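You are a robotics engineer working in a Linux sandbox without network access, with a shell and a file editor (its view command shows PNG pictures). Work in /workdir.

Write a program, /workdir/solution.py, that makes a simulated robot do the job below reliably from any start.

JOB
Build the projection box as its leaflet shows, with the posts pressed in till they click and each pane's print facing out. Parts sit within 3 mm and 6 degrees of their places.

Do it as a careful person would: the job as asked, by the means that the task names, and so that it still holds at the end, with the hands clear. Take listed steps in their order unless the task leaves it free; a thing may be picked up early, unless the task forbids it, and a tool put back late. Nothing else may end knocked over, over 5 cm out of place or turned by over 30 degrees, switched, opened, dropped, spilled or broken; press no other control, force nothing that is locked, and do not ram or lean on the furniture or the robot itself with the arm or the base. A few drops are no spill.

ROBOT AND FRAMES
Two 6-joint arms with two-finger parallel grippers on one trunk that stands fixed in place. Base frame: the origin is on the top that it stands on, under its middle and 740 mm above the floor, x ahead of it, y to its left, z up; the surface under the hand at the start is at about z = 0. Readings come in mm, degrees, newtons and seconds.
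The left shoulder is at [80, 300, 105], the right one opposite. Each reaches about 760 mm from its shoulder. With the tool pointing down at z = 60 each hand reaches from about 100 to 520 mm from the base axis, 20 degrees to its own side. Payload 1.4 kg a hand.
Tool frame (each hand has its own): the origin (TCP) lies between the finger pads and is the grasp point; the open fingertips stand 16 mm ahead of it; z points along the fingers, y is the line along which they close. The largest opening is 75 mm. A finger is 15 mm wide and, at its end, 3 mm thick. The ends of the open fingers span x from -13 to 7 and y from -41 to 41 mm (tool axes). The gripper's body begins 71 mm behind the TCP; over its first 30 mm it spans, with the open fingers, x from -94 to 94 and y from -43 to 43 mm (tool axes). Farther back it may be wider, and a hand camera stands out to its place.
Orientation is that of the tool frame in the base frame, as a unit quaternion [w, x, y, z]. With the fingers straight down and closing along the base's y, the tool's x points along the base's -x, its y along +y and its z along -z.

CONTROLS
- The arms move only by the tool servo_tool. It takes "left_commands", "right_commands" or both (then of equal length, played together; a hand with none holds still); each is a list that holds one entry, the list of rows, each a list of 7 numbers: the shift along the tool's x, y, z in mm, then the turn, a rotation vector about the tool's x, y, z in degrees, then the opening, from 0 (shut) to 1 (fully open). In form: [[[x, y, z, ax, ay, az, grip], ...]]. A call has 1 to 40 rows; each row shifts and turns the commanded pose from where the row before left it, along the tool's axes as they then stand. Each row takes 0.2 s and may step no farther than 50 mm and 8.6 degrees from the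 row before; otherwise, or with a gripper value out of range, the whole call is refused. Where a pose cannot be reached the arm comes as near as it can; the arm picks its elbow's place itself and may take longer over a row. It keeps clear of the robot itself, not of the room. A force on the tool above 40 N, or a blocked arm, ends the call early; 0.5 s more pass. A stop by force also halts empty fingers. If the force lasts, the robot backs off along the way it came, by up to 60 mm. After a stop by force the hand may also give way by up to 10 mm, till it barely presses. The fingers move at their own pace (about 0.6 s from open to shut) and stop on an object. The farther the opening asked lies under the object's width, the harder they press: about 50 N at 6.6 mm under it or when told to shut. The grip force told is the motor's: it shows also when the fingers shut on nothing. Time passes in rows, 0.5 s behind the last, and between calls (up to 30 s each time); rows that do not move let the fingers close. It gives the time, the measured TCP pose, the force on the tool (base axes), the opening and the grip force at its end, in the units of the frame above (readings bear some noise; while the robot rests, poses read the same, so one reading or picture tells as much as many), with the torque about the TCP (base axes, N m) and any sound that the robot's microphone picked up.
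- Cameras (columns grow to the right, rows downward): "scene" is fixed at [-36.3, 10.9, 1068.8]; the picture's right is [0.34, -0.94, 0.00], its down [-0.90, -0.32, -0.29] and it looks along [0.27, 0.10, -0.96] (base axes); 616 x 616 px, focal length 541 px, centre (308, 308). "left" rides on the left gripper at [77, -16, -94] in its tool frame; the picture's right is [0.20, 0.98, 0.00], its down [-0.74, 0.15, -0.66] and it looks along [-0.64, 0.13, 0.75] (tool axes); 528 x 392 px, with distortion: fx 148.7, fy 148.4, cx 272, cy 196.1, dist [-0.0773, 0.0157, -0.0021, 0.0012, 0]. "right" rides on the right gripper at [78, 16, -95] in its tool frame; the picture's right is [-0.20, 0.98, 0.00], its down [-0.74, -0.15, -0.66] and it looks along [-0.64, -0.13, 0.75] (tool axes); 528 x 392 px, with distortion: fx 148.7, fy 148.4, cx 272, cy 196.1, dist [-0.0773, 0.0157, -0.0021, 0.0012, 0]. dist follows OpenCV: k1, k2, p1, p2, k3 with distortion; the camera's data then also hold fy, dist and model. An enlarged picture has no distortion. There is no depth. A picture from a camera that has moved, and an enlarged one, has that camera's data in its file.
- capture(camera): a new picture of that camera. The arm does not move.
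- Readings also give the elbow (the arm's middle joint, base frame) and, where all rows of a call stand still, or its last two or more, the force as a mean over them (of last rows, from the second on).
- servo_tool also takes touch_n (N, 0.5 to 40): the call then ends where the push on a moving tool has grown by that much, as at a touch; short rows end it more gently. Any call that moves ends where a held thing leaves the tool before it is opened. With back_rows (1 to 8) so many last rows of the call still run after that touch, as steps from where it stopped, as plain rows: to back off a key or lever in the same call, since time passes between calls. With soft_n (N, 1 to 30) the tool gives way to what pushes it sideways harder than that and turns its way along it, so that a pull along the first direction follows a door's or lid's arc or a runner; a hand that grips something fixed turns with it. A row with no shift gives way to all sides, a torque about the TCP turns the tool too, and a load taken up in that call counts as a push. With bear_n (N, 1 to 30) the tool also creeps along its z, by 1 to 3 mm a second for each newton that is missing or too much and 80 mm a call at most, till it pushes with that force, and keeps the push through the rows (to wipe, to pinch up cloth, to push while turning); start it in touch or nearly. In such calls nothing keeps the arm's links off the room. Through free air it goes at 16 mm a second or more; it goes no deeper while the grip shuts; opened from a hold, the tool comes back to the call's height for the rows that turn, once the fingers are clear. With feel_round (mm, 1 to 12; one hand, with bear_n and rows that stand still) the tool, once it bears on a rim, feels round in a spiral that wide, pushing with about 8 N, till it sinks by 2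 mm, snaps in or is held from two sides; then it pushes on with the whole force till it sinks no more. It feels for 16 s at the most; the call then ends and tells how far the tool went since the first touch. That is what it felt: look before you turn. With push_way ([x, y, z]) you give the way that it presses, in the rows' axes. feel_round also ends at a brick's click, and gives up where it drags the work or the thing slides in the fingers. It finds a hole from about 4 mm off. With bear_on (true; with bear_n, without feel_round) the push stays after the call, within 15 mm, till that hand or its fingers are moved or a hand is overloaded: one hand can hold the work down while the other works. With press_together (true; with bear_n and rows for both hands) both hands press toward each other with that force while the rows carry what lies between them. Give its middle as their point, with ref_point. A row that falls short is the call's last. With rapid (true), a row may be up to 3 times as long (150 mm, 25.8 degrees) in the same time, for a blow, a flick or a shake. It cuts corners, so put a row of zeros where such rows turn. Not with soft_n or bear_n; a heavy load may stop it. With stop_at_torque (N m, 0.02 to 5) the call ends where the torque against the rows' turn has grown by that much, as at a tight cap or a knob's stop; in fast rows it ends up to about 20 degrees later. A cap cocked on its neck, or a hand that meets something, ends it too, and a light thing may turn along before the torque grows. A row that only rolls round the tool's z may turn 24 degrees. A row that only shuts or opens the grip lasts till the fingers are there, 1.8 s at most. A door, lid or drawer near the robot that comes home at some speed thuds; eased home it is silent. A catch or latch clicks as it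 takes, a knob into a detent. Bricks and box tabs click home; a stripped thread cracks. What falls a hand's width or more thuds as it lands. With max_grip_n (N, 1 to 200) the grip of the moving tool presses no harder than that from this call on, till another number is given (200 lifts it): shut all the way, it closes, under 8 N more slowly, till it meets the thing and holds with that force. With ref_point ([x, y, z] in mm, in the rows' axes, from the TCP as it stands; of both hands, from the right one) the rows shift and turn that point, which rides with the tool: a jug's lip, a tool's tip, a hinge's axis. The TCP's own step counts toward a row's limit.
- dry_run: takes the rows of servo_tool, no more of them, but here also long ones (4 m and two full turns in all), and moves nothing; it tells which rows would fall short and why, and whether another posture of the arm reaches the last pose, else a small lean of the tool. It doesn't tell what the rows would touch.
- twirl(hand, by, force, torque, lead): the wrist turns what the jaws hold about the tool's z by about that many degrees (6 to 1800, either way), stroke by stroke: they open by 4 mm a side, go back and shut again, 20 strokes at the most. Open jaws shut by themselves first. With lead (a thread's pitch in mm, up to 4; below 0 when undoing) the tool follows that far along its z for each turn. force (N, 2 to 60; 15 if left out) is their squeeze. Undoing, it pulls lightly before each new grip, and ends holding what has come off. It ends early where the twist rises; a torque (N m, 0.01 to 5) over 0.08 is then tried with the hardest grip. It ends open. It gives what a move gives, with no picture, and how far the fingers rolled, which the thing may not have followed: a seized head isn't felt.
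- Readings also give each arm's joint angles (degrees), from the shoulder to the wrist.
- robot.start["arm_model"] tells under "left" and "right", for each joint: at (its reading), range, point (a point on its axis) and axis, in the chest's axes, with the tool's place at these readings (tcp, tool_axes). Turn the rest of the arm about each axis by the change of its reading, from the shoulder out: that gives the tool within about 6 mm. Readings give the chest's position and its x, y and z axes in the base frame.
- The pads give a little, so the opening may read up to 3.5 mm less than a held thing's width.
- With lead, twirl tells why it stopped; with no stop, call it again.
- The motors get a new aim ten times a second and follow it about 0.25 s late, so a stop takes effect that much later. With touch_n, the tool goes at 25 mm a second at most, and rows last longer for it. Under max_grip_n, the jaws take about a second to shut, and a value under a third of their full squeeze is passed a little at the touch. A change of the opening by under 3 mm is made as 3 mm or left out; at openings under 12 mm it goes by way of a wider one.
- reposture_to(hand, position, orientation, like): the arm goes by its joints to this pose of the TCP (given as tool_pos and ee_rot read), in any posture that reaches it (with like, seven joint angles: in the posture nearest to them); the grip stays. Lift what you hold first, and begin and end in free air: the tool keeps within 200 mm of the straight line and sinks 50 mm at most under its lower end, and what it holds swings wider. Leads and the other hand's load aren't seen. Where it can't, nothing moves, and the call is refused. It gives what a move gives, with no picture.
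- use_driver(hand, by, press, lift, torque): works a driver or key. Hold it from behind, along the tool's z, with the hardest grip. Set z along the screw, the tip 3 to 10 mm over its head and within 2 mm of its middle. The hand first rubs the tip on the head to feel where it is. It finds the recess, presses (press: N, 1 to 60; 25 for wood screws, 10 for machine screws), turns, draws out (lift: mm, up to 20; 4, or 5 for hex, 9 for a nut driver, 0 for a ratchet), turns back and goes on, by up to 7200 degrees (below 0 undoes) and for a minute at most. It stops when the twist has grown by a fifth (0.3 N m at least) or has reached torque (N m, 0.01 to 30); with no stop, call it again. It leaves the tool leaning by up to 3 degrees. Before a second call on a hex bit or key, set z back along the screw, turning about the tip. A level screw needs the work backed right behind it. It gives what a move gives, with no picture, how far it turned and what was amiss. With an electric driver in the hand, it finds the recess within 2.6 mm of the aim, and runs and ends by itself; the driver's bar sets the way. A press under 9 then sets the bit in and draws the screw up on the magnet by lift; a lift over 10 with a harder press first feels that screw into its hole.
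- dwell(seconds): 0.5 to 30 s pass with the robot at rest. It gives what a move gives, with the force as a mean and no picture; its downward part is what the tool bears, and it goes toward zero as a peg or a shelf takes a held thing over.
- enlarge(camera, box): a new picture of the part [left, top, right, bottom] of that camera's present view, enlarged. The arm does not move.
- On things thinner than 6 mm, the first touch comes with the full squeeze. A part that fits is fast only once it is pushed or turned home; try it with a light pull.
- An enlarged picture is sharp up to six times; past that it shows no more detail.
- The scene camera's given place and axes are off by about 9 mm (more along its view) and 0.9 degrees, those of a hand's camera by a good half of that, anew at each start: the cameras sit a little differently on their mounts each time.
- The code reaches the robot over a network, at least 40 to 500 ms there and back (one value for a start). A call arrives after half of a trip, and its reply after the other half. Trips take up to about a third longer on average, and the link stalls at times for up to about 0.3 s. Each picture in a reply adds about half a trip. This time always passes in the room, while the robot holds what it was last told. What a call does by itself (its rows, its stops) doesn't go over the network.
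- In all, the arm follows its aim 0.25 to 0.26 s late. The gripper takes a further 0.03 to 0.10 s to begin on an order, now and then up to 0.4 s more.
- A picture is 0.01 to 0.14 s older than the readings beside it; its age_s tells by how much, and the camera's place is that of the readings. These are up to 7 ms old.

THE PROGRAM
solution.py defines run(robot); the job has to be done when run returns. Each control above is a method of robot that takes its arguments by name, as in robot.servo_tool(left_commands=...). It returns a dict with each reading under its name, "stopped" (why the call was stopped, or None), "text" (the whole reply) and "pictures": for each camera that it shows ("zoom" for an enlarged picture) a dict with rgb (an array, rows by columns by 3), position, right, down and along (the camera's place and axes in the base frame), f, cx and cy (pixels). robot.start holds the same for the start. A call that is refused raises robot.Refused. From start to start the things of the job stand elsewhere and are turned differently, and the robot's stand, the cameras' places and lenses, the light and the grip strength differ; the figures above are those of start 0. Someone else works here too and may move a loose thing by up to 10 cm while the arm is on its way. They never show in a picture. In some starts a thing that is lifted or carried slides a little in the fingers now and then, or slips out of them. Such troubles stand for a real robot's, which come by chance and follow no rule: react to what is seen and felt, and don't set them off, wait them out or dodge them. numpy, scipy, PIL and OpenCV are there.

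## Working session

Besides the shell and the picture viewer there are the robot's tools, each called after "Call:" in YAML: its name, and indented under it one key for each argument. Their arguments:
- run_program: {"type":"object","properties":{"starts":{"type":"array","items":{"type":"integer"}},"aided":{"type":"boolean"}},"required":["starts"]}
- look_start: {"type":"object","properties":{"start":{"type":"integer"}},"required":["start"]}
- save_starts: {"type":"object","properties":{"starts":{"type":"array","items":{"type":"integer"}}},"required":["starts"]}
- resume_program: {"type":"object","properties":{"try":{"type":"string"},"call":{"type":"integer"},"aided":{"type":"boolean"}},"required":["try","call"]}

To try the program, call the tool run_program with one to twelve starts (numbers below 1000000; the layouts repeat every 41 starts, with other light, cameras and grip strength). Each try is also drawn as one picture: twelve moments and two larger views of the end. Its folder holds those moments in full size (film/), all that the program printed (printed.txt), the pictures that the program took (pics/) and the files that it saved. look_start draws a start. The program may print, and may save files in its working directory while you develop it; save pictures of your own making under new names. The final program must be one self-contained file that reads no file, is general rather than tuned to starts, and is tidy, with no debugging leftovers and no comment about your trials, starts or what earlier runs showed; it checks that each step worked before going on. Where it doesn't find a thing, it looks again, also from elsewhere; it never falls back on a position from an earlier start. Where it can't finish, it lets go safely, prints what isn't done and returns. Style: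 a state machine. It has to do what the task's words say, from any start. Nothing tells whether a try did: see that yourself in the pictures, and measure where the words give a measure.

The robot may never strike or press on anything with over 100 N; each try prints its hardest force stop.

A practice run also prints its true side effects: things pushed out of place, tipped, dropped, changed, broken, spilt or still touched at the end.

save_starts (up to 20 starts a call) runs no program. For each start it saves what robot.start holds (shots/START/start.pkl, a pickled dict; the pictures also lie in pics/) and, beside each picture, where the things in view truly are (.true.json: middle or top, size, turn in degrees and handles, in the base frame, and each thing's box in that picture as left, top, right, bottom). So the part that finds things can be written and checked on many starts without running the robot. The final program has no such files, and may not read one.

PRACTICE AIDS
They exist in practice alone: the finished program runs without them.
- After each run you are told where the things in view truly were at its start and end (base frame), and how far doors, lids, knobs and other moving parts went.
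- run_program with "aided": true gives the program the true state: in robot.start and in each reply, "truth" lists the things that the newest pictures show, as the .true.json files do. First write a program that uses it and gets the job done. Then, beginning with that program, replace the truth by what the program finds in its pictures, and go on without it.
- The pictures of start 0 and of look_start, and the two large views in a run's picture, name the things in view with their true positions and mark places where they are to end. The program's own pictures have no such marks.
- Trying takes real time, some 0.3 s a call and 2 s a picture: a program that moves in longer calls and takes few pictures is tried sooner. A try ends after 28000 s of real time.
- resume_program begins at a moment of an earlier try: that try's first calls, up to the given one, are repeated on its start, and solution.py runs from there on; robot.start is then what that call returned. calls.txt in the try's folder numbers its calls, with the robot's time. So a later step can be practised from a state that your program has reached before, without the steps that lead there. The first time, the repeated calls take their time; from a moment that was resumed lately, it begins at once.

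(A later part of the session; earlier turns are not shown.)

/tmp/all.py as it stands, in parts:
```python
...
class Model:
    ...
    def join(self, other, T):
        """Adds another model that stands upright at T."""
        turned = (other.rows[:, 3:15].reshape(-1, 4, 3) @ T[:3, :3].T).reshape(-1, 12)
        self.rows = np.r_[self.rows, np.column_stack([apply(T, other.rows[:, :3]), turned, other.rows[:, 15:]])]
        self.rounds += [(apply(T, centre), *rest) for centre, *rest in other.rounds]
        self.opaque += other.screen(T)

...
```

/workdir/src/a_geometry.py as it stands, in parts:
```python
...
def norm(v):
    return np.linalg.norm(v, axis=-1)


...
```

Call:
run_program:
  starts: [1012,1013,1014,1015,1016,1017,1018,1019,1020,1021,1022,1023]

```text
start 1012: the program ran to its end; ended at 1813 s after 642 calls; force stops 0; side effects: none; picture: runs/056_start1012/film.png
truly, at the start (base frame, mm): projection base middle [302.0, 168.0, 15.0], turned -142.0 degrees; orange step block middle [208.0, 442.0, 35.0], turned 26.0 degrees; orange round boss middle [220.0, 604.0, 28.0], turned 38.0 degrees; blue pane middle [282.0, -176.0, 57.0], turned -93.0 degrees; green pane middle [367.0, -179.0, 57.0], turned -93.0 degrees; yellow pane middle [414.0, 539.0, 26.0], turned -177.0 degrees; grooved post middle [197.0, -92.0, 70.0], turned -93.0 degrees; grooved post middle [194.0, -152.0, 70.0], turned -93.0 degrees; grooved post middle [192.0, -212.0, 70.0], turned -93.0 degrees; grooved post middle [189.0, -272.0, 70.0], turned -93.0 degrees; parts board middle [308.0, -187.0, 14.0], turned -93.0 degrees; parts board middle [355.0, 507.0, 13.0], turned -90.0 degrees; projection box leaflet middle [616.0, 120.0, 133.0], turned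 -86.0 degrees
truly, at the end (base frame, mm): projection base middle [302.0, 168.0, 15.0], turned -142.0 degrees; orange step block middle [303.0, 168.0, 45.0], turned -142.0 degrees; orange round boss middle [315.0, 178.0, 42.0], turned 138.0 degrees; blue pane middle [262.0, 219.0, 67.0], turned -142.0 degrees; green pane middle [251.0, 128.0, 67.0], turned -52.0 degrees; yellow pane middle [302.0, 169.0, 129.0], turned -142.0 degrees; grooved post middle [211.0, 179.0, 68.0], turned -142.0 degrees; grooved post middle [313.0, 260.0, 68.0], turned -52.0 degrees; grooved post middle [393.0, 157.0, 68.0], turned 38.0 degrees; grooved post middle [291.0, 77.0, 68.0], turned -142.0 degrees; parts board middle [308.0, -186.0, 14.0], turned -93.0 degrees; parts board middle [355.0, 507.0, 13.0], turned -90.0 degrees
Setback in the state 'pick': the boss is not where it was
The projection box is built.

start 1013: the program ran to its end; ended at 1418 s after 556 calls; force stops 0; side effects: none; picture: runs/056_start1013/film.png
truly, at the start (base frame, mm): projection base middle [334.0, 187.0, 15.0], turned -90.0 degrees; orange step block middle [186.0, 372.0, 33.0], turned -101.0 degrees; orange round boss middle [264.0, 561.0, 28.0], turned -175.0 degrees; blue pane middle [310.0, -136.0, 57.0], turned -96.0 degrees; green pane middle [394.0, -145.0, 57.0], turned -96.0 degrees; yellow pane middle [395.0, 440.0, 27.0], turned -23.0 degrees; grooved post middle [230.0, -47.0, 70.0], turned -96.0 degrees; grooved post middle [224.0, -107.0, 70.0], turned -96.0 degrees; grooved post middle [218.0, -167.0, 70.0], turned -96.0 degrees; grooved post middle [211.0, -226.0, 70.0], turned -96.0 degrees; parts board middle [335.0, -149.0, 14.0], turned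 -96.0 degrees; parts board middle [356.0, 475.0, 13.0], turned -90.0 degrees; projection box leaflet middle [629.0, 153.0, 133.0], turned -90.0 degrees
truly, at the end (base frame, mm): projection base middle [334.0, 187.0, 15.0], turned -90.0 degrees; orange step block middle [333.0, 187.0, 45.0], turned -88.0 degrees; orange round boss middle [333.0, 203.0, 42.0], turned 124.0 degrees; blue pane middle [269.0, 187.0, 67.0], turned -90.0 degrees; green pane middle [334.0, 122.0, 67.0], turned 0.0 degrees; yellow pane middle [334.0, 187.0, 129.0], turned -90.0 degrees; grooved post middle [269.0, 252.0, 68.0], turned -90.0 degrees; grooved post middle [269.0, 122.0, 68.0], turned 0.0 degrees; grooved post middle [399.0, 122.0, 68.0], turned -90.0 degrees; grooved post middle [399.0, 252.0, 68.0], turned -90.0 degrees; parts board middle [356.0, 475.0, 13.0], turned -90.0 degrees; parts board middle [335.0, -149.0, 14.0], turned -96.0 degrees
The projection box is built.

start 1014: the program ran to its end; ended at 2118 s after 767 calls; force stops 0; side effects: none; picture: runs/056_start1014/film.png
truly, at the start (base frame, mm): projection base middle [336.0, -230.0, 15.0], turned 78.0 degrees; orange step block middle [142.0, 82.0, 35.0], turned -172.0 degrees; orange round boss middle [392.0, 0.0, 28.0], turned 38.0 degrees; blue pane middle [240.0, -539.0, 57.0], turned -92.0 degrees; green pane middle [325.0, -542.0, 57.0], turned -92.0 degrees; yellow pane middle [385.0, 192.0, 24.0], turned -30.0 degrees; grooved post middle [155.0, -456.0, 70.0], turned -92.0 degrees; grooved post middle [153.0, -516.0, 70.0], turned -92.0 degrees; grooved post middle [150.0, -575.0, 70.0], turned -92.0 degrees; grooved post middle [148.0, -635.0, 70.0], turned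 -92.0 degrees; projection box leaflet middle [576.0, -190.0, 133.0], turned -90.0 degrees; parts board middle [306.0, 125.0, 13.0], turned -90.0 degrees; parts board middle [266.0, -550.0, 14.0], turned -92.0 degrees; red drape middle [517.0, 610.0, 21.0], its own corners [[533.0, 645.0, 1.0], [431.0, 710.0, 1.0], [521.0, 528.0, 2.0], [614.0, 539.0, 1.0]], 24% lying open
truly, at the end (base frame, mm): projection base middle [336.0, -230.0, 15.0], turned 78.0 degrees; orange step block middle [335.0, -230.0, 45.0], turned 77.0 degrees; orange round boss middle [331.0, -246.0, 42.0], turned -43.0 degrees; blue pane middle [399.0, -244.0, 67.0], turned 78.0 degrees; green pane middle [349.0, -167.0, 67.0], turned 168.0 degrees; yellow pane middle [336.0, -231.0, 129.0], turned 78.0 degrees; grooved post middle [386.0, -307.0, 68.0], turned -12.0 degrees; grooved post middle [413.0, -180.0, 68.0], turned -12.0 degrees; grooved post middle [259.0, -280.0, 68.0], turned -11.0 degrees; grooved post middle [286.0, -153.0, 68.0], turned -11.0 degrees; projection box leaflet middle [576.0, -190.0, 133.0], turned -90.0 degrees; parts board middle [266.0, -550.0, 14.0], turned -92.0 degrees; parts board middle [306.0, 125.0, 13.0], turned -90.0 degrees
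Setback in the state 'pick': the boss is not where it was
The projection box is built.

start 1015: the program ran to its end; ended at 1900 s after 750 calls; force stops 0; side effects: none; picture: runs/056_start1015/film.png
truly, at the start (base frame, mm): projection base middle [242.0, -144.0, 15.0], turned 161.0 degrees; orange step block middle [295.0, 91.0, 35.0], turned 44.0 degrees; orange round boss middle [195.0, 93.0, 28.0], turned 121.0 degrees; blue pane middle [293.0, -459.0, 57.0], turned -77.0 degrees; green pane middle [376.0, -440.0, 57.0], turned -77.0 degrees; yellow pane middle [447.0, 214.0, 26.0], turned 166.0 degrees; grooved post middle [189.0, -400.0, 70.0], turned -77.0 degrees; grooved post middle [202.0, -458.0, 70.0], turned -77.0 degrees; grooved post middle [215.0, -517.0, 70.0], turned -77.0 degrees; grooved post middle [228.0, -575.0, 70.0], turned -77.0 degrees; parts board middle [341.0, 193.0, 13.0], turned -84.0 degrees; parts board middle [321.0, -463.0, 14.0], turned -77.0 degrees; red drape middle [567.0, 660.0, 21.0], its own corners [[583.0, 695.0, 1.0], [481.0, 760.0, 1.0], [571.0, 578.0, 2.0], [664.0, 589.0, 1.0]], 24% lying open
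truly, at the end (base frame, mm): projection base middle [242.0, -144.0, 15.0], turned 161.0 degrees; orange step block middle [241.0, -144.0, 45.0], turned 160.0 degrees; orange round boss middle [256.0, -150.0, 42.0], turned -77.0 degrees; blue pane middle [263.0, -83.0, 67.0], turned 161.0 degrees; green pane middle [180.0, -123.0, 67.0], turned -109.0 degrees; yellow pane middle [242.0, -145.0, 129.0], turned 161.0 degrees; grooved post middle [202.0, -61.0, 68.0], turned 71.0 degrees; grooved post middle [159.0, -184.0, 68.0], turned -19.0 degrees; grooved post middle [324.0, -104.0, 68.0], turned 71.0 degrees; grooved post middle [282.0, -227.0, 68.0], turned -19.0 degrees; parts board middle [321.0, -462.0, 14.0], turned -77.0 degrees; parts board middle [341.0, 193.0, 13.0], turned -84.0 degrees
The projection box is built.

start 1016: the program ran to its end; ended at 1722 s after 676 calls; force stops 0; side effects: none; picture: runs/056_start1016/film.png
truly, at the start (base frame, mm): projection base middle [337.0, 178.0, 15.0], turned 115.0 degrees; orange step block middle [219.0, 493.0, 35.0], turned 113.0 degrees; orange round boss middle [359.0, 366.0, 28.0], turned -75.0 degrees; blue pane middle [291.0, -124.0, 57.0], turned -81.0 degrees; green pane middle [375.0, -111.0, 57.0], turned -81.0 degrees; yellow pane middle [395.0, 520.0, 27.0], turned -13.0 degrees; grooved post middle [192.0, -58.0, 70.0], turned -81.0 degrees; grooved post middle [201.0, -117.0, 70.0], turned -81.0 degrees; grooved post middle [210.0, -177.0, 70.0], turned -81.0 degrees; grooved post middle [219.0, -236.0, 70.0], turned -81.0 degrees; projection box leaflet middle [617.0, 254.0, 133.0], turned -86.0 degrees; parts board middle [319.0, -129.0, 14.0], turned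 -81.0 degrees; parts board middle [321.0, 493.0, 13.0], turned -90.0 degrees
truly, at the end (base frame, mm): projection base middle [337.0, 178.0, 15.0], turned 115.0 degrees; orange step block middle [336.0, 178.0, 45.0], turned 114.0 degrees; orange round boss middle [343.0, 163.0, 42.0], turned -52.0 degrees; blue pane middle [395.0, 206.0, 67.0], turned 115.0 degrees; green pane middle [309.0, 237.0, 67.0], turned -155.0 degrees; yellow pane middle [337.0, 178.0, 129.0], turned 115.0 degrees; grooved post middle [250.0, 210.0, 68.0], turned 25.0 degrees; grooved post middle [423.0, 147.0, 68.0], turned -65.0 degrees; grooved post middle [368.0, 265.0, 68.0], turned -65.0 degrees; grooved post middle [305.0, 92.0, 68.0], turned 27.0 degrees; parts board middle [321.0, 493.0, 13.0], turned -90.0 degrees; parts board middle [319.0, -129.0, 14.0], turned -81.0 degrees
Setback in the state 'pass_on': stopped in row 11 (left hand): the held thing left the tool; the commanded pose is now the measured one
The projection box is built.

start 1017: the program ran to its end; ended at 2835 s after 1050 calls; force stops 0; side effects: none; picture: runs/056_start1017/film.png
truly, at the start (base frame, mm): projection base middle [277.0, -179.0, 15.0], turned 107.0 degrees; orange step block middle [208.0, 69.0, 35.0], turned -180.0 degrees; orange round boss middle [226.0, 300.0, 28.0], turned 103.0 degrees; blue pane middle [296.0, -489.0, 57.0], turned -89.0 degrees; green pane middle [381.0, -488.0, 57.0], turned -89.0 degrees; yellow pane middle [492.0, 213.0, 22.0], turned -167.0 degrees; grooved post middle [207.0, -410.0, 70.0], turned -89.0 degrees; grooved post middle [208.0, -470.0, 70.0], turned -89.0 degrees; grooved post middle [208.0, -530.0, 70.0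], turned -89.0 degrees; grooved post middle [209.0, -590.0, 70.0], turned -89.0 degrees; parts board middle [356.0, 175.0, 13.0], turned -90.0 degrees; parts board middle [323.0, -499.0, 14.0], turned -89.0 degrees; red drape middle [567.0, 660.0, 21.0], its own corners [[583.0, 695.0, 1.0], [481.0, 760.0, 1.0], [571.0, 578.0, 2.0], [664.0, 589.0, 1.0]], 24% lying open
truly, at the end (base frame, mm): projection base middle [277.0, -179.0, 15.0], turned 107.0 degrees; orange step block middle [277.0, -179.0, 45.0], turned 107.0 degrees; orange round boss middle [282.0, -195.0, 42.0], turned 91.0 degrees; blue pane middle [339.0, -161.0, 67.0], turned 107.0 degrees; green pane middle [258.0, -116.0, 67.0], turned -163.0 degrees; yellow pane middle [277.0, -180.0, 129.0], turned 107.0 degrees; grooved post middle [320.0, -98.0, 68.0], turned -73.0 degrees; grooved post middle [358.0, -223.0, 68.0], turned 109.0 degrees; grooved post middle [196.0, -136.0, 68.0], turned 18.0 degrees; grooved post middle [233.0, -260.0, 68.0], turned 17.0 degrees; parts board middle [322.0, -499.0, 14.0], turned -89.0 degrees; parts board middle [356.0, 175.0, 13.0], turned -90.0 degrees; projection box leaflet middle [626.0, -140.0, 133.0], turned -90.0 degrees
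Setback in the state 'pick': stopped in row 13 (right hand): the held thing left the tool; the commanded pose is now the measured one
Setback in the state 'pick': stopped in row 11 (left hand): the held thing left the tool; the commanded pose is now the measured one
The projection box is built.

start 1018: the program ran to its end; ended at 1720 s after 637 calls; force stops 0; side effects: none; picture: runs/056_start1018/film.png
truly, at the start (base frame, mm): projection base middle [261.0, 131.0, 15.0], turned -57.0 degrees; orange step block middle [191.0, 615.0, 33.0], turned -68.0 degrees; orange round boss middle [408.0, 354.0, 28.0], turned 68.0 degrees; blue pane middle [294.0, -151.0, 57.0], turned -92.0 degrees; green pane middle [379.0, -154.0, 57.0], turned -92.0 degrees; yellow pane middle [363.0, 551.0, 23.0], turned -171.0 degrees; grooved post middle [208.0, -67.0, 70.0], turned -92.0 degrees; grooved post middle [206.0, -127.0, 70.0], turned -92.0 degrees; grooved post middle [204.0, -187.0, 70.0], turned -92.0 degrees; grooved post middle [201.0, -247.0, 70.0], turned -92.0 degrees; parts board middle [320.0, -162.0, 14.0], turned -92.0 degrees; parts board middle [318.0, 470.0, 13.0], turned -88.0 degrees; projection box leaflet middle [602.0, 114.0, 133.0], turned -90.0 degrees
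truly, at the end (base frame, mm): projection base middle [261.0, 131.0, 15.0], turned -57.0 degrees; orange step block middle [261.0, 132.0, 45.0], turned -57.0 degrees; orange round boss middle [253.0, 145.0, 42.0], turned -46.0 degrees; blue pane middle [206.0, 96.0, 67.0], turned -57.0 degrees; green pane middle [296.0, 77.0, 67.0], turned 33.0 degrees; yellow pane middle [262.0, 131.0, 129.0], turned -57.0 degrees; grooved post middle [171.0, 151.0, 68.0], turned -57.0 degrees; grooved post middle [281.0, 221.0, 68.0], turned -57.0 degrees; grooved post middle [351.0, 112.0, 68.0], turned 32.0 degrees; grooved post middle [242.0, 42.0, 68.0], turned -57.0 degrees; parts board middle [318.0, 470.0, 13.0], turned -88.0 degrees; parts board middle [320.0, -162.0, 14.0], turned -92.0 degrees
Setback in the state 'align': the post cannot be lined up
The projection box is built.

start 1019: the program ran to its end; ended at 1748 s after 735 calls; force stops 0; side effects: none; picture: runs/056_start1019/film.png
truly, at the start (base frame, mm): projection base middle [373.0, -148.0, 15.0], turned -112.0 degrees; orange step block middle [253.0, 47.0, 34.0], turned -82.0 degrees; orange round boss middle [255.0, 258.0, 28.0], turned -127.0 degrees; blue pane middle [281.0, -484.0, 57.0], turned -91.0 degrees; green pane middle [366.0, -486.0, 57.0], turned -91.0 degrees; yellow pane middle [389.0, 123.0, 24.0], turned 1.0 degrees; grooved post middle [194.0, -402.0, 70.0], turned -91.0 degrees; grooved post middle [193.0, -462.0, 70.0], turned -91.0 degrees; grooved post middle [191.0, -522.0, 70.0], turned -91.0 degrees; grooved post middle [189.0, -582.0, 70.0], turned -91.0 degrees; parts board middle [334.0, 199.0, 13.0], turned -81.0 degrees; parts board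 middle [307.0, -495.0, 14.0], turned -91.0 degrees; red drape middle [567.0, 660.0, 21.0], its own corners [[583.0, 695.0, 1.0], [481.0, 760.0, 1.0], [571.0, 578.0, 2.0], [664.0, 589.0, 1.0]], 24% lying open
truly, at the end (base frame, mm): projection base middle [373.0, -148.0, 15.0], turned -112.0 degrees; orange step block middle [373.0, -148.0, 45.0], turned -111.0 degrees; orange round boss middle [378.0, -134.0, 42.0], turned -83.0 degrees; blue pane middle [313.0, -124.0, 67.0], turned -112.0 degrees; green pane middle [348.0, -208.0, 67.0], turned -22.0 degrees; yellow pane middle [373.0, -149.0, 129.0], turned -112.0 degrees; grooved post middle [338.0, -64.0, 68.0], turned -22.0 degrees; grooved post middle [458.0, -113.0, 68.0], turned 68.0 degrees; grooved post middle [408.0, -233.0, 68.0], turned -22.0 degrees; grooved post middle [288.0, -184.0, 68.0], turned -23.0 degrees; parts board middle [307.0, -495.0, 14.0], turned -91.0 degrees; parts board middle [334.0, 199.0, 13.0], turned -81.0 degrees
Setback in the state 'present': a pose is out of reach
The projection box is built.

start 1020: the program ran to its end; ended at 1512 s after 652 calls; force stops 0; side effects: none; picture: runs/056_start1020/film.png
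truly, at the start (base frame, mm): projection base middle [289.0, 123.0, 15.0], turned -174.0 degrees; orange step block middle [206.0, 369.0, 35.0], turned 86.0 degrees; orange round boss middle [196.0, 583.0, 28.0], turned -54.0 degrees; blue pane middle [317.0, -153.0, 57.0], turned -95.0 degrees; green pane middle [402.0, -161.0, 57.0], turned -95.0 degrees; yellow pane middle [427.0, 502.0, 25.0], turned -63.0 degrees; grooved post middle [236.0, -65.0, 70.0], turned -95.0 degrees; grooved post middle [231.0, -125.0, 70.0], turned -95.0 degrees; grooved post middle [225.0, -184.0, 70.0], turned -95.0 degrees; grooved post middle [219.0, -244.0, 70.0], turned -95.0 degrees; parts board middle [342.0, -165.0, 14.0], turned -95.0 degrees; parts board middle [311.0, 469.0, 13.0], turned -97.0 degrees; projection box leaflet middle [626.0, 160.0, 133.0], turned -90.0 degrees
truly, at the end (base frame, mm): projection base middle [289.0, 123.0, 15.0], turned -174.0 degrees; orange step block middle [289.0, 124.0, 45.0], turned -173.0 degrees; orange round boss middle [305.0, 126.0, 42.0], turned -25.0 degrees; blue pane middle [283.0, 188.0, 67.0], turned -174.0 degrees; green pane middle [225.0, 117.0, 67.0], turned -84.0 degrees; yellow pane middle [289.0, 124.0, 129.0], turned -174.0 degrees; grooved post middle [218.0, 182.0, 68.0], turned 6.0 degrees; grooved post middle [361.0, 65.0, 68.0], turned 5.0 degrees; grooved post middle [231.0, 52.0, 68.0], turned -84.0 degrees; grooved post middle [348.0, 195.0, 68.0], turned -84.0 degrees; parts board middle [311.0, 469.0, 13.0], turned -97.0 degrees; parts board middle [342.0, -164.0, 14.0], turned -96.0 degrees
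Setback in the state 'pick': the boss is not where it was
Setback in the state 'pass_on': a pose is out of reach
The projection box is built.

start 1021: the program ran to its end; ended at 1528 s after 600 calls; force stops 0; side effects: none; picture: runs/056_start1021/film.png
truly, at the start (base frame, mm): projection base middle [366.0, 136.0, 15.0], turned 89.0 degrees; orange step block middle [212.0, 611.0, 33.0], turned 5.0 degrees; orange round boss middle [189.0, 436.0, 28.0], turned -132.0 degrees; blue pane middle [311.0, -162.0, 57.0], turned -88.0 degrees; green pane middle [396.0, -159.0, 57.0], turned -88.0 degrees; yellow pane middle [366.0, 350.0, 20.0], turned 106.0 degrees; grooved post middle [220.0, -86.0, 70.0], turned -88.0 degrees; grooved post middle [222.0, -146.0, 70.0], turned -88.0 degrees; grooved post middle [224.0, -206.0, 70.0], turned -88.0 degrees; grooved post middle [226.0, -266.0, 70.0], turned -88.0 degrees; parts board middle [338.0, -171.0, 14.0], turned -88.0 degrees; parts board middle [333.0, 473.0, 13.0], turned -89.0 degrees; projection box leaflet middle [631.0, 199.0, 133.0], turned -90.0 degrees
truly, at the end (base frame, mm): projection base middle [366.0, 136.0, 15.0], turned 89.0 degrees; orange step block middle [365.0, 136.0, 45.0], turned 88.0 degrees; orange round boss middle [365.0, 121.0, 42.0], turned 51.0 degrees; blue pane middle [431.0, 136.0, 67.0], turned 89.0 degrees; green pane middle [367.0, 201.0, 67.0], turned 179.0 degrees; yellow pane middle [367.0, 136.0, 129.0], turned 89.0 degrees; grooved post middle [300.0, 72.0, 68.0], turned -1.0 degrees; grooved post middle [430.0, 70.0, 68.0], turned -2.0 degrees; grooved post middle [432.0, 200.0, 68.0], turned -1.0 degrees; grooved post middle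 [302.0, 202.0, 68.0], turned -91.0 degrees; parts board middle [333.0, 473.0, 13.0], turned -89.0 degrees; parts board middle [338.0, -170.0, 14.0], turned -88.0 degrees
The projection box is built.

start 1022: the program ran to its end; ended at 1442 s after 513 calls; force stops 0; side effects: none; picture: runs/056_start1022/film.png
truly, at the start (base frame, mm): projection base middle [333.0, 116.0, 15.0], turned 179.0 degrees; orange step block middle [242.0, 374.0, 35.0], turned 20.0 degrees; orange round boss middle [314.0, 395.0, 28.0], turned 64.0 degrees; blue pane middle [298.0, -144.0, 57.0], turned -98.0 degrees; green pane middle [382.0, -157.0, 57.0], turned -98.0 degrees; yellow pane middle [419.0, 545.0, 27.0], turned 119.0 degrees; grooved post middle [222.0, -52.0, 70.0], turned -98.0 degrees; grooved post middle [213.0, -112.0, 70.0], turned -98.0 degrees; grooved post middle [204.0, -171.0, 70.0], turned -98.0 degrees; grooved post middle [196.0, -230.0, 70.0], turned -98.0 degrees; parts board middle [322.0, -158.0, 14.0], turned -98.0 degrees; parts board middle [330.0, 519.0, 13.0], turned -78.0 degrees; projection box leaflet middle [631.0, 148.0, 133.0], turned -90.0 degrees
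truly, at the end (base frame, mm): projection base middle [333.0, 116.0, 15.0], turned 179.0 degrees; orange step block middle [333.0, 116.0, 45.0], turned 179.0 degrees; orange round boss middle [349.0, 116.0, 42.0], turned 124.0 degrees; blue pane middle [334.0, 181.0, 67.0], turned 179.0 degrees; green pane middle [268.0, 117.0, 67.0], turned -91.0 degrees; yellow pane middle [333.0, 116.0, 129.0], turned 179.0 degrees; grooved post middle [396.0, 49.0, 68.0], turned -1.0 degrees; grooved post middle [267.0, 52.0, 68.0], turned -92.0 degrees; grooved post middle [399.0, 179.0, 68.0], turned -2.0 degrees; grooved post middle [269.0, 182.0, 68.0], turned -91.0 degrees; parts board middle [330.0, 519.0, 13.0], turned -78.0 degrees; parts board middle [322.0, -158.0, 14.0], turned -98.0 degrees
The projection box is built.

start 1023: the program ran to its end; ended at 1756 s after 648 calls; force stops 0; side effects: none; picture: runs/056_start1023/film.png
truly, at the start (base frame, mm): projection base middle [361.0, 133.0, 15.0], turned 84.0 degrees; orange step block middle [176.0, 402.0, 33.0], turned 23.0 degrees; orange round boss middle [497.0, 369.0, 28.0], turned 38.0 degrees; blue pane middle [311.0, -183.0, 57.0], turned -82.0 degrees; green pane middle [395.0, -171.0, 57.0], turned -82.0 degrees; yellow pane middle [390.0, 507.0, 27.0], turned 97.0 degrees; grooved post middle [212.0, -116.0, 70.0], turned -82.0 degrees; grooved post middle [221.0, -175.0, 70.0], turned -82.0 degrees; grooved post middle [229.0, -235.0, 70.0], turned -82.0 degrees; grooved post middle [237.0, -294.0, 70.0], turned -82.0 degrees; parts board middle [339.0, -189.0, 14.0], turned -82.0 degrees; parts board middle [356.0, 475.0, 13.0], turned -90.0 degrees; projection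 box leaflet middle [626.0, 160.0, 133.0], turned -90.0 degrees
truly, at the end (base frame, mm): projection base middle [362.0, 133.0, 15.0], turned 84.0 degrees; orange step block middle [361.0, 133.0, 45.0], turned 84.0 degrees; orange round boss middle [360.0, 118.0, 42.0], turned -57.0 degrees; blue pane middle [426.0, 126.0, 67.0], turned 84.0 degrees; green pane middle [369.0, 198.0, 67.0], turned 174.0 degrees; yellow pane middle [362.0, 134.0, 129.0], turned 83.0 degrees; grooved post middle [419.0, 61.0, 68.0], turned -6.0 degrees; grooved post middle [290.0, 76.0, 68.0], turned -7.0 degrees; grooved post middle [304.0, 205.0, 68.0], turned -96.0 degrees; grooved post middle [433.0, 190.0, 68.0], turned -97.0 degrees; parts board middle [356.0, 475.0, 13.0], turned -90.0 degrees; parts board middle [338.0, -187.0, 14.0], turned -82.0 degrees
The projection box is built.
```

```bash
cd /workdir && cat > tmp/meas.py <<'EOF'
import sys, numpy as np
# rows: start | base x y yaw | block x y z yaw | boss x y z | blue x y z yaw | green x y z yaw | top x y z yaw | 4 posts x y z yaw
def wrap(a, p=360): return (a + p/2) % p - p/2
rows = [l.split() for l in open(sys.argv[1]) if l.strip()]
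loc = {k: [] for k in ('block','boss','blue','green','top','post')}
for r in rows:
    s = r[0]; v = [float(x) for x in r[1:] if x != '|']
    bx, by, ba = v[:3]; c, n = np.cos(np.radians(ba)), np.sin(np.radians(ba))
    L = lambda x, y: np.array([c*(x-bx)+n*(y-by), -n*(x-bx)+c*(y-by)])
    blk, boss, blue, green, top = v[3:7], v[7:10], v[10:14], v[14:18], v[18:22]
    posts = np.array(v[22:]).reshape(4, 4)
    e = {}
    e['block'] = (np.linalg.norm(np.r_[L(*blk[:2]), blk[2]-45]), abs(wrap(blk[3]-ba)))
    e['boss'] = (np.linalg.norm(np.r_[L(*boss[:2])-[-16, 0], boss[2]-42]), 0)
    e['blue'] = (np.linalg.norm(np.r_[L(*blue[:2])-[0, -65], blue[2]-67]), abs(wrap(blue[3]-ba)))
    e['green'] = (np.linalg.norm(np.r_[L(*green[:2])-[65, 0], green[2]-67]), abs(wrap(green[3]-ba-90)))
    e['top'] = (np.linalg.norm(np.r_[L(*top[:2]), top[2]-129]), abs(wrap(top[3]-ba)))
    pl = [L(*p[:2]) for p in posts]
    assert len({tuple(np.sign(p)) for p in pl}) == 4
    e['post'] = (max(np.linalg.norm(np.r_[np.abs(q)-65, p[2]-68]) for q, p in zip(pl, posts)), max(abs(wrap(p[3]-ba, 90)) for p in posts))
    ok = all(d <= 3 and a <= 6 for d, a in e.values())
    print(s, 'OK ' if ok else 'BAD', ' '.join(f'{k} {d:.1f}mm/{a:.0f}d' for k, (d, a) in e.items()))
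EOF
cat > tmp/end056.txt <<'EOF'
1012 302 168 -142 | 303 168 45 -142 | 315 178 42 | 262 219 67 -142 | 251 128 67 -52 | 302 169 129 -142 | 211 179 68 -142 313 260 68 -52 393 157 68 38 291 77 68 -142
1013 334 187 -90 | 333 187 45 -88 | 333 203 42 | 269 187 67 -90 | 334 122 67 0 | 334 187 129 -90 | 269 252 68 -90 269 122 68 0 399 122 68 -90 399 252 68 -90
1014 336 -230 78 | 335 -230 45 77 | 331 -246 42 | 399 -244 67 78 | 349 -167 67 168 | 336 -231 129 78 | 386 -307 68 -12 413 -180 68 -12 259 -280 68 -11 286 -153 68 -11
1015 242 -144 161 | 241 -144 45 160 | 256 -150 42 | 263 -83 67 161 | 180 -123 67 -109 | 242 -145 129 161 | 202 -61 68 71 159 -184 68 -19 324 -104 68 71 282 -227 68 -19
1016 337 178 115 | 336 178 45 114 | 343 163 42 | 395 206 67 115 | 309 237 67 -155 | 337 178 129 115 | 250 210 68 25 423 147 68 -65 368 265 68 -65 305 92 68 27
1017 277 -179 107 | 277 -179 45 107 | 282 -195 42 | 339 -161 67 107 | 258 -116 67 -163 | 277 -180 129 107 | 320 -98 68 -73 358 -223 68 109 196 -136 68 18 233 -260 68 17
1018 261 131 -57 | 261 132 45 -57 | 253 145 42 | 206 96 67 -57 | 296 77 67 33 | 262 131 129 -57 | 171 151 68 -57 281 221 68 -57 351 112 68 32 242 42 68 -57
1019 373 -148 -112 | 373 -148 45 -111 | 378 -134 42 | 313 -124 67 -112 | 348 -208 67 -22 | 373 -149 129 -112 | 338 -64 68 -22 458 -113 68 68 408 -233 68 -22 288 -184 68 -23
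1020 289 123 -174 | 289 124 45 -173 | 305 126 42 | 283 188 67 -174 | 225 117 67 -84 | 289 124 129 -174 | 218 182 68 6 361 65 68 5 231 52 68 -84 348 195 68 -84
1021 366 136 89 | 365 136 45 88 | 365 121 42 | 431 136 67 89 | 367 201 67 179 | 367 136 129 89 | 300 72 68 -1 430 70 68 -2 432 200 68 -1 302 202 68 -91
1022 333 116 179 | 333 116 45 179 | 349 116 42 | 334 181 67 179 | 268 117 67 -91 | 333 116 129 179 | 396 49 68 -1 267 52 68 -92 399 179 68 -2 269 182 68 -91
1023 362 133 84 | 361 133 45 84 | 360 118 42 | 426 126 67 84 | 369 198 67 174 | 362 134 129 83 | 419 61 68 -6 290 76 68 -7 304 205 68 -96 433 190 68 -97
EOF
python3 tmp/meas.py tmp/end056.txt; for s in 1016 1017; do echo == $s; grep -n -i "left the tool\|thud" runs/056_start$s/calls.txt | cut -c1-260; done; head -5 runs/056_start1017/calls.txt | cut -c1-250
```

```text
1012 OK  block 1.0mm/0d boss 0.4mm/0d blue 0.2mm/0d green 0.2mm/0d top 1.0mm/0d post 0.8mm/0d
1013 OK  block 1.0mm/2d boss 1.0mm/0d blue 0.0mm/0d green 0.0mm/0d top 0.0mm/0d post 0.0mm/0d
1014 OK  block 1.0mm/1d boss 1.7mm/0d blue 0.8mm/0d green 0.8mm/0d top 1.0mm/0d post 0.1mm/1d
1015 OK  block 1.0mm/1d boss 1.4mm/0d blue 0.5mm/0d green 0.6mm/0d top 1.0mm/0d post 0.7mm/0d
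1016 OK  block 1.0mm/1d boss 0.9mm/0d blue 1.1mm/0d green 0.5mm/0d top 0.0mm/0d post 0.8mm/2d
1017 OK  block 0.0mm/0d boss 0.8mm/0d blue 1.0mm/0d green 0.8mm/0d top 1.0mm/0d post 0.9mm/2d
1018 OK  block 1.0mm/0d boss 0.9mm/0d blue 0.6mm/0d green 0.7mm/0d top 1.0mm/0d post 0.9mm/1d
1019 OK  block 0.0mm/1d boss 1.3mm/0d blue 0.4mm/0d green 0.7mm/0d top 1.0mm/0d post 1.1mm/1d
1020 OK  block 1.0mm/1d boss 1.3mm/0d blue 0.9mm/0d green 1.0mm/0d top 1.0mm/0d post 1.3mm/1d
1021 OK  block 1.0mm/1d boss 1.2mm/0d blue 1.1mm/0d green 0.1mm/0d top 1.0mm/0d post 0.2mm/1d
1022 OK  block 0.0mm/0d boss 0.3mm/0d blue 0.1mm/0d green 0.1mm/0d top 0.0mm/0d post 1.2mm/1d
1023 OK  block 1.0mm/0d boss 1.0mm/0d blue 0.7mm/0d green 0.4mm/0d top 1.0mm/1d post 1.0mm/1d
== 1016
== 1017
1 1.6 s capture
2 2.3 s enlarge
3 5.2 s enlarge
4 8.3 s enlarge
5 12.3 s enlarge
```

View /workdir/runs/056_start1017/film.png

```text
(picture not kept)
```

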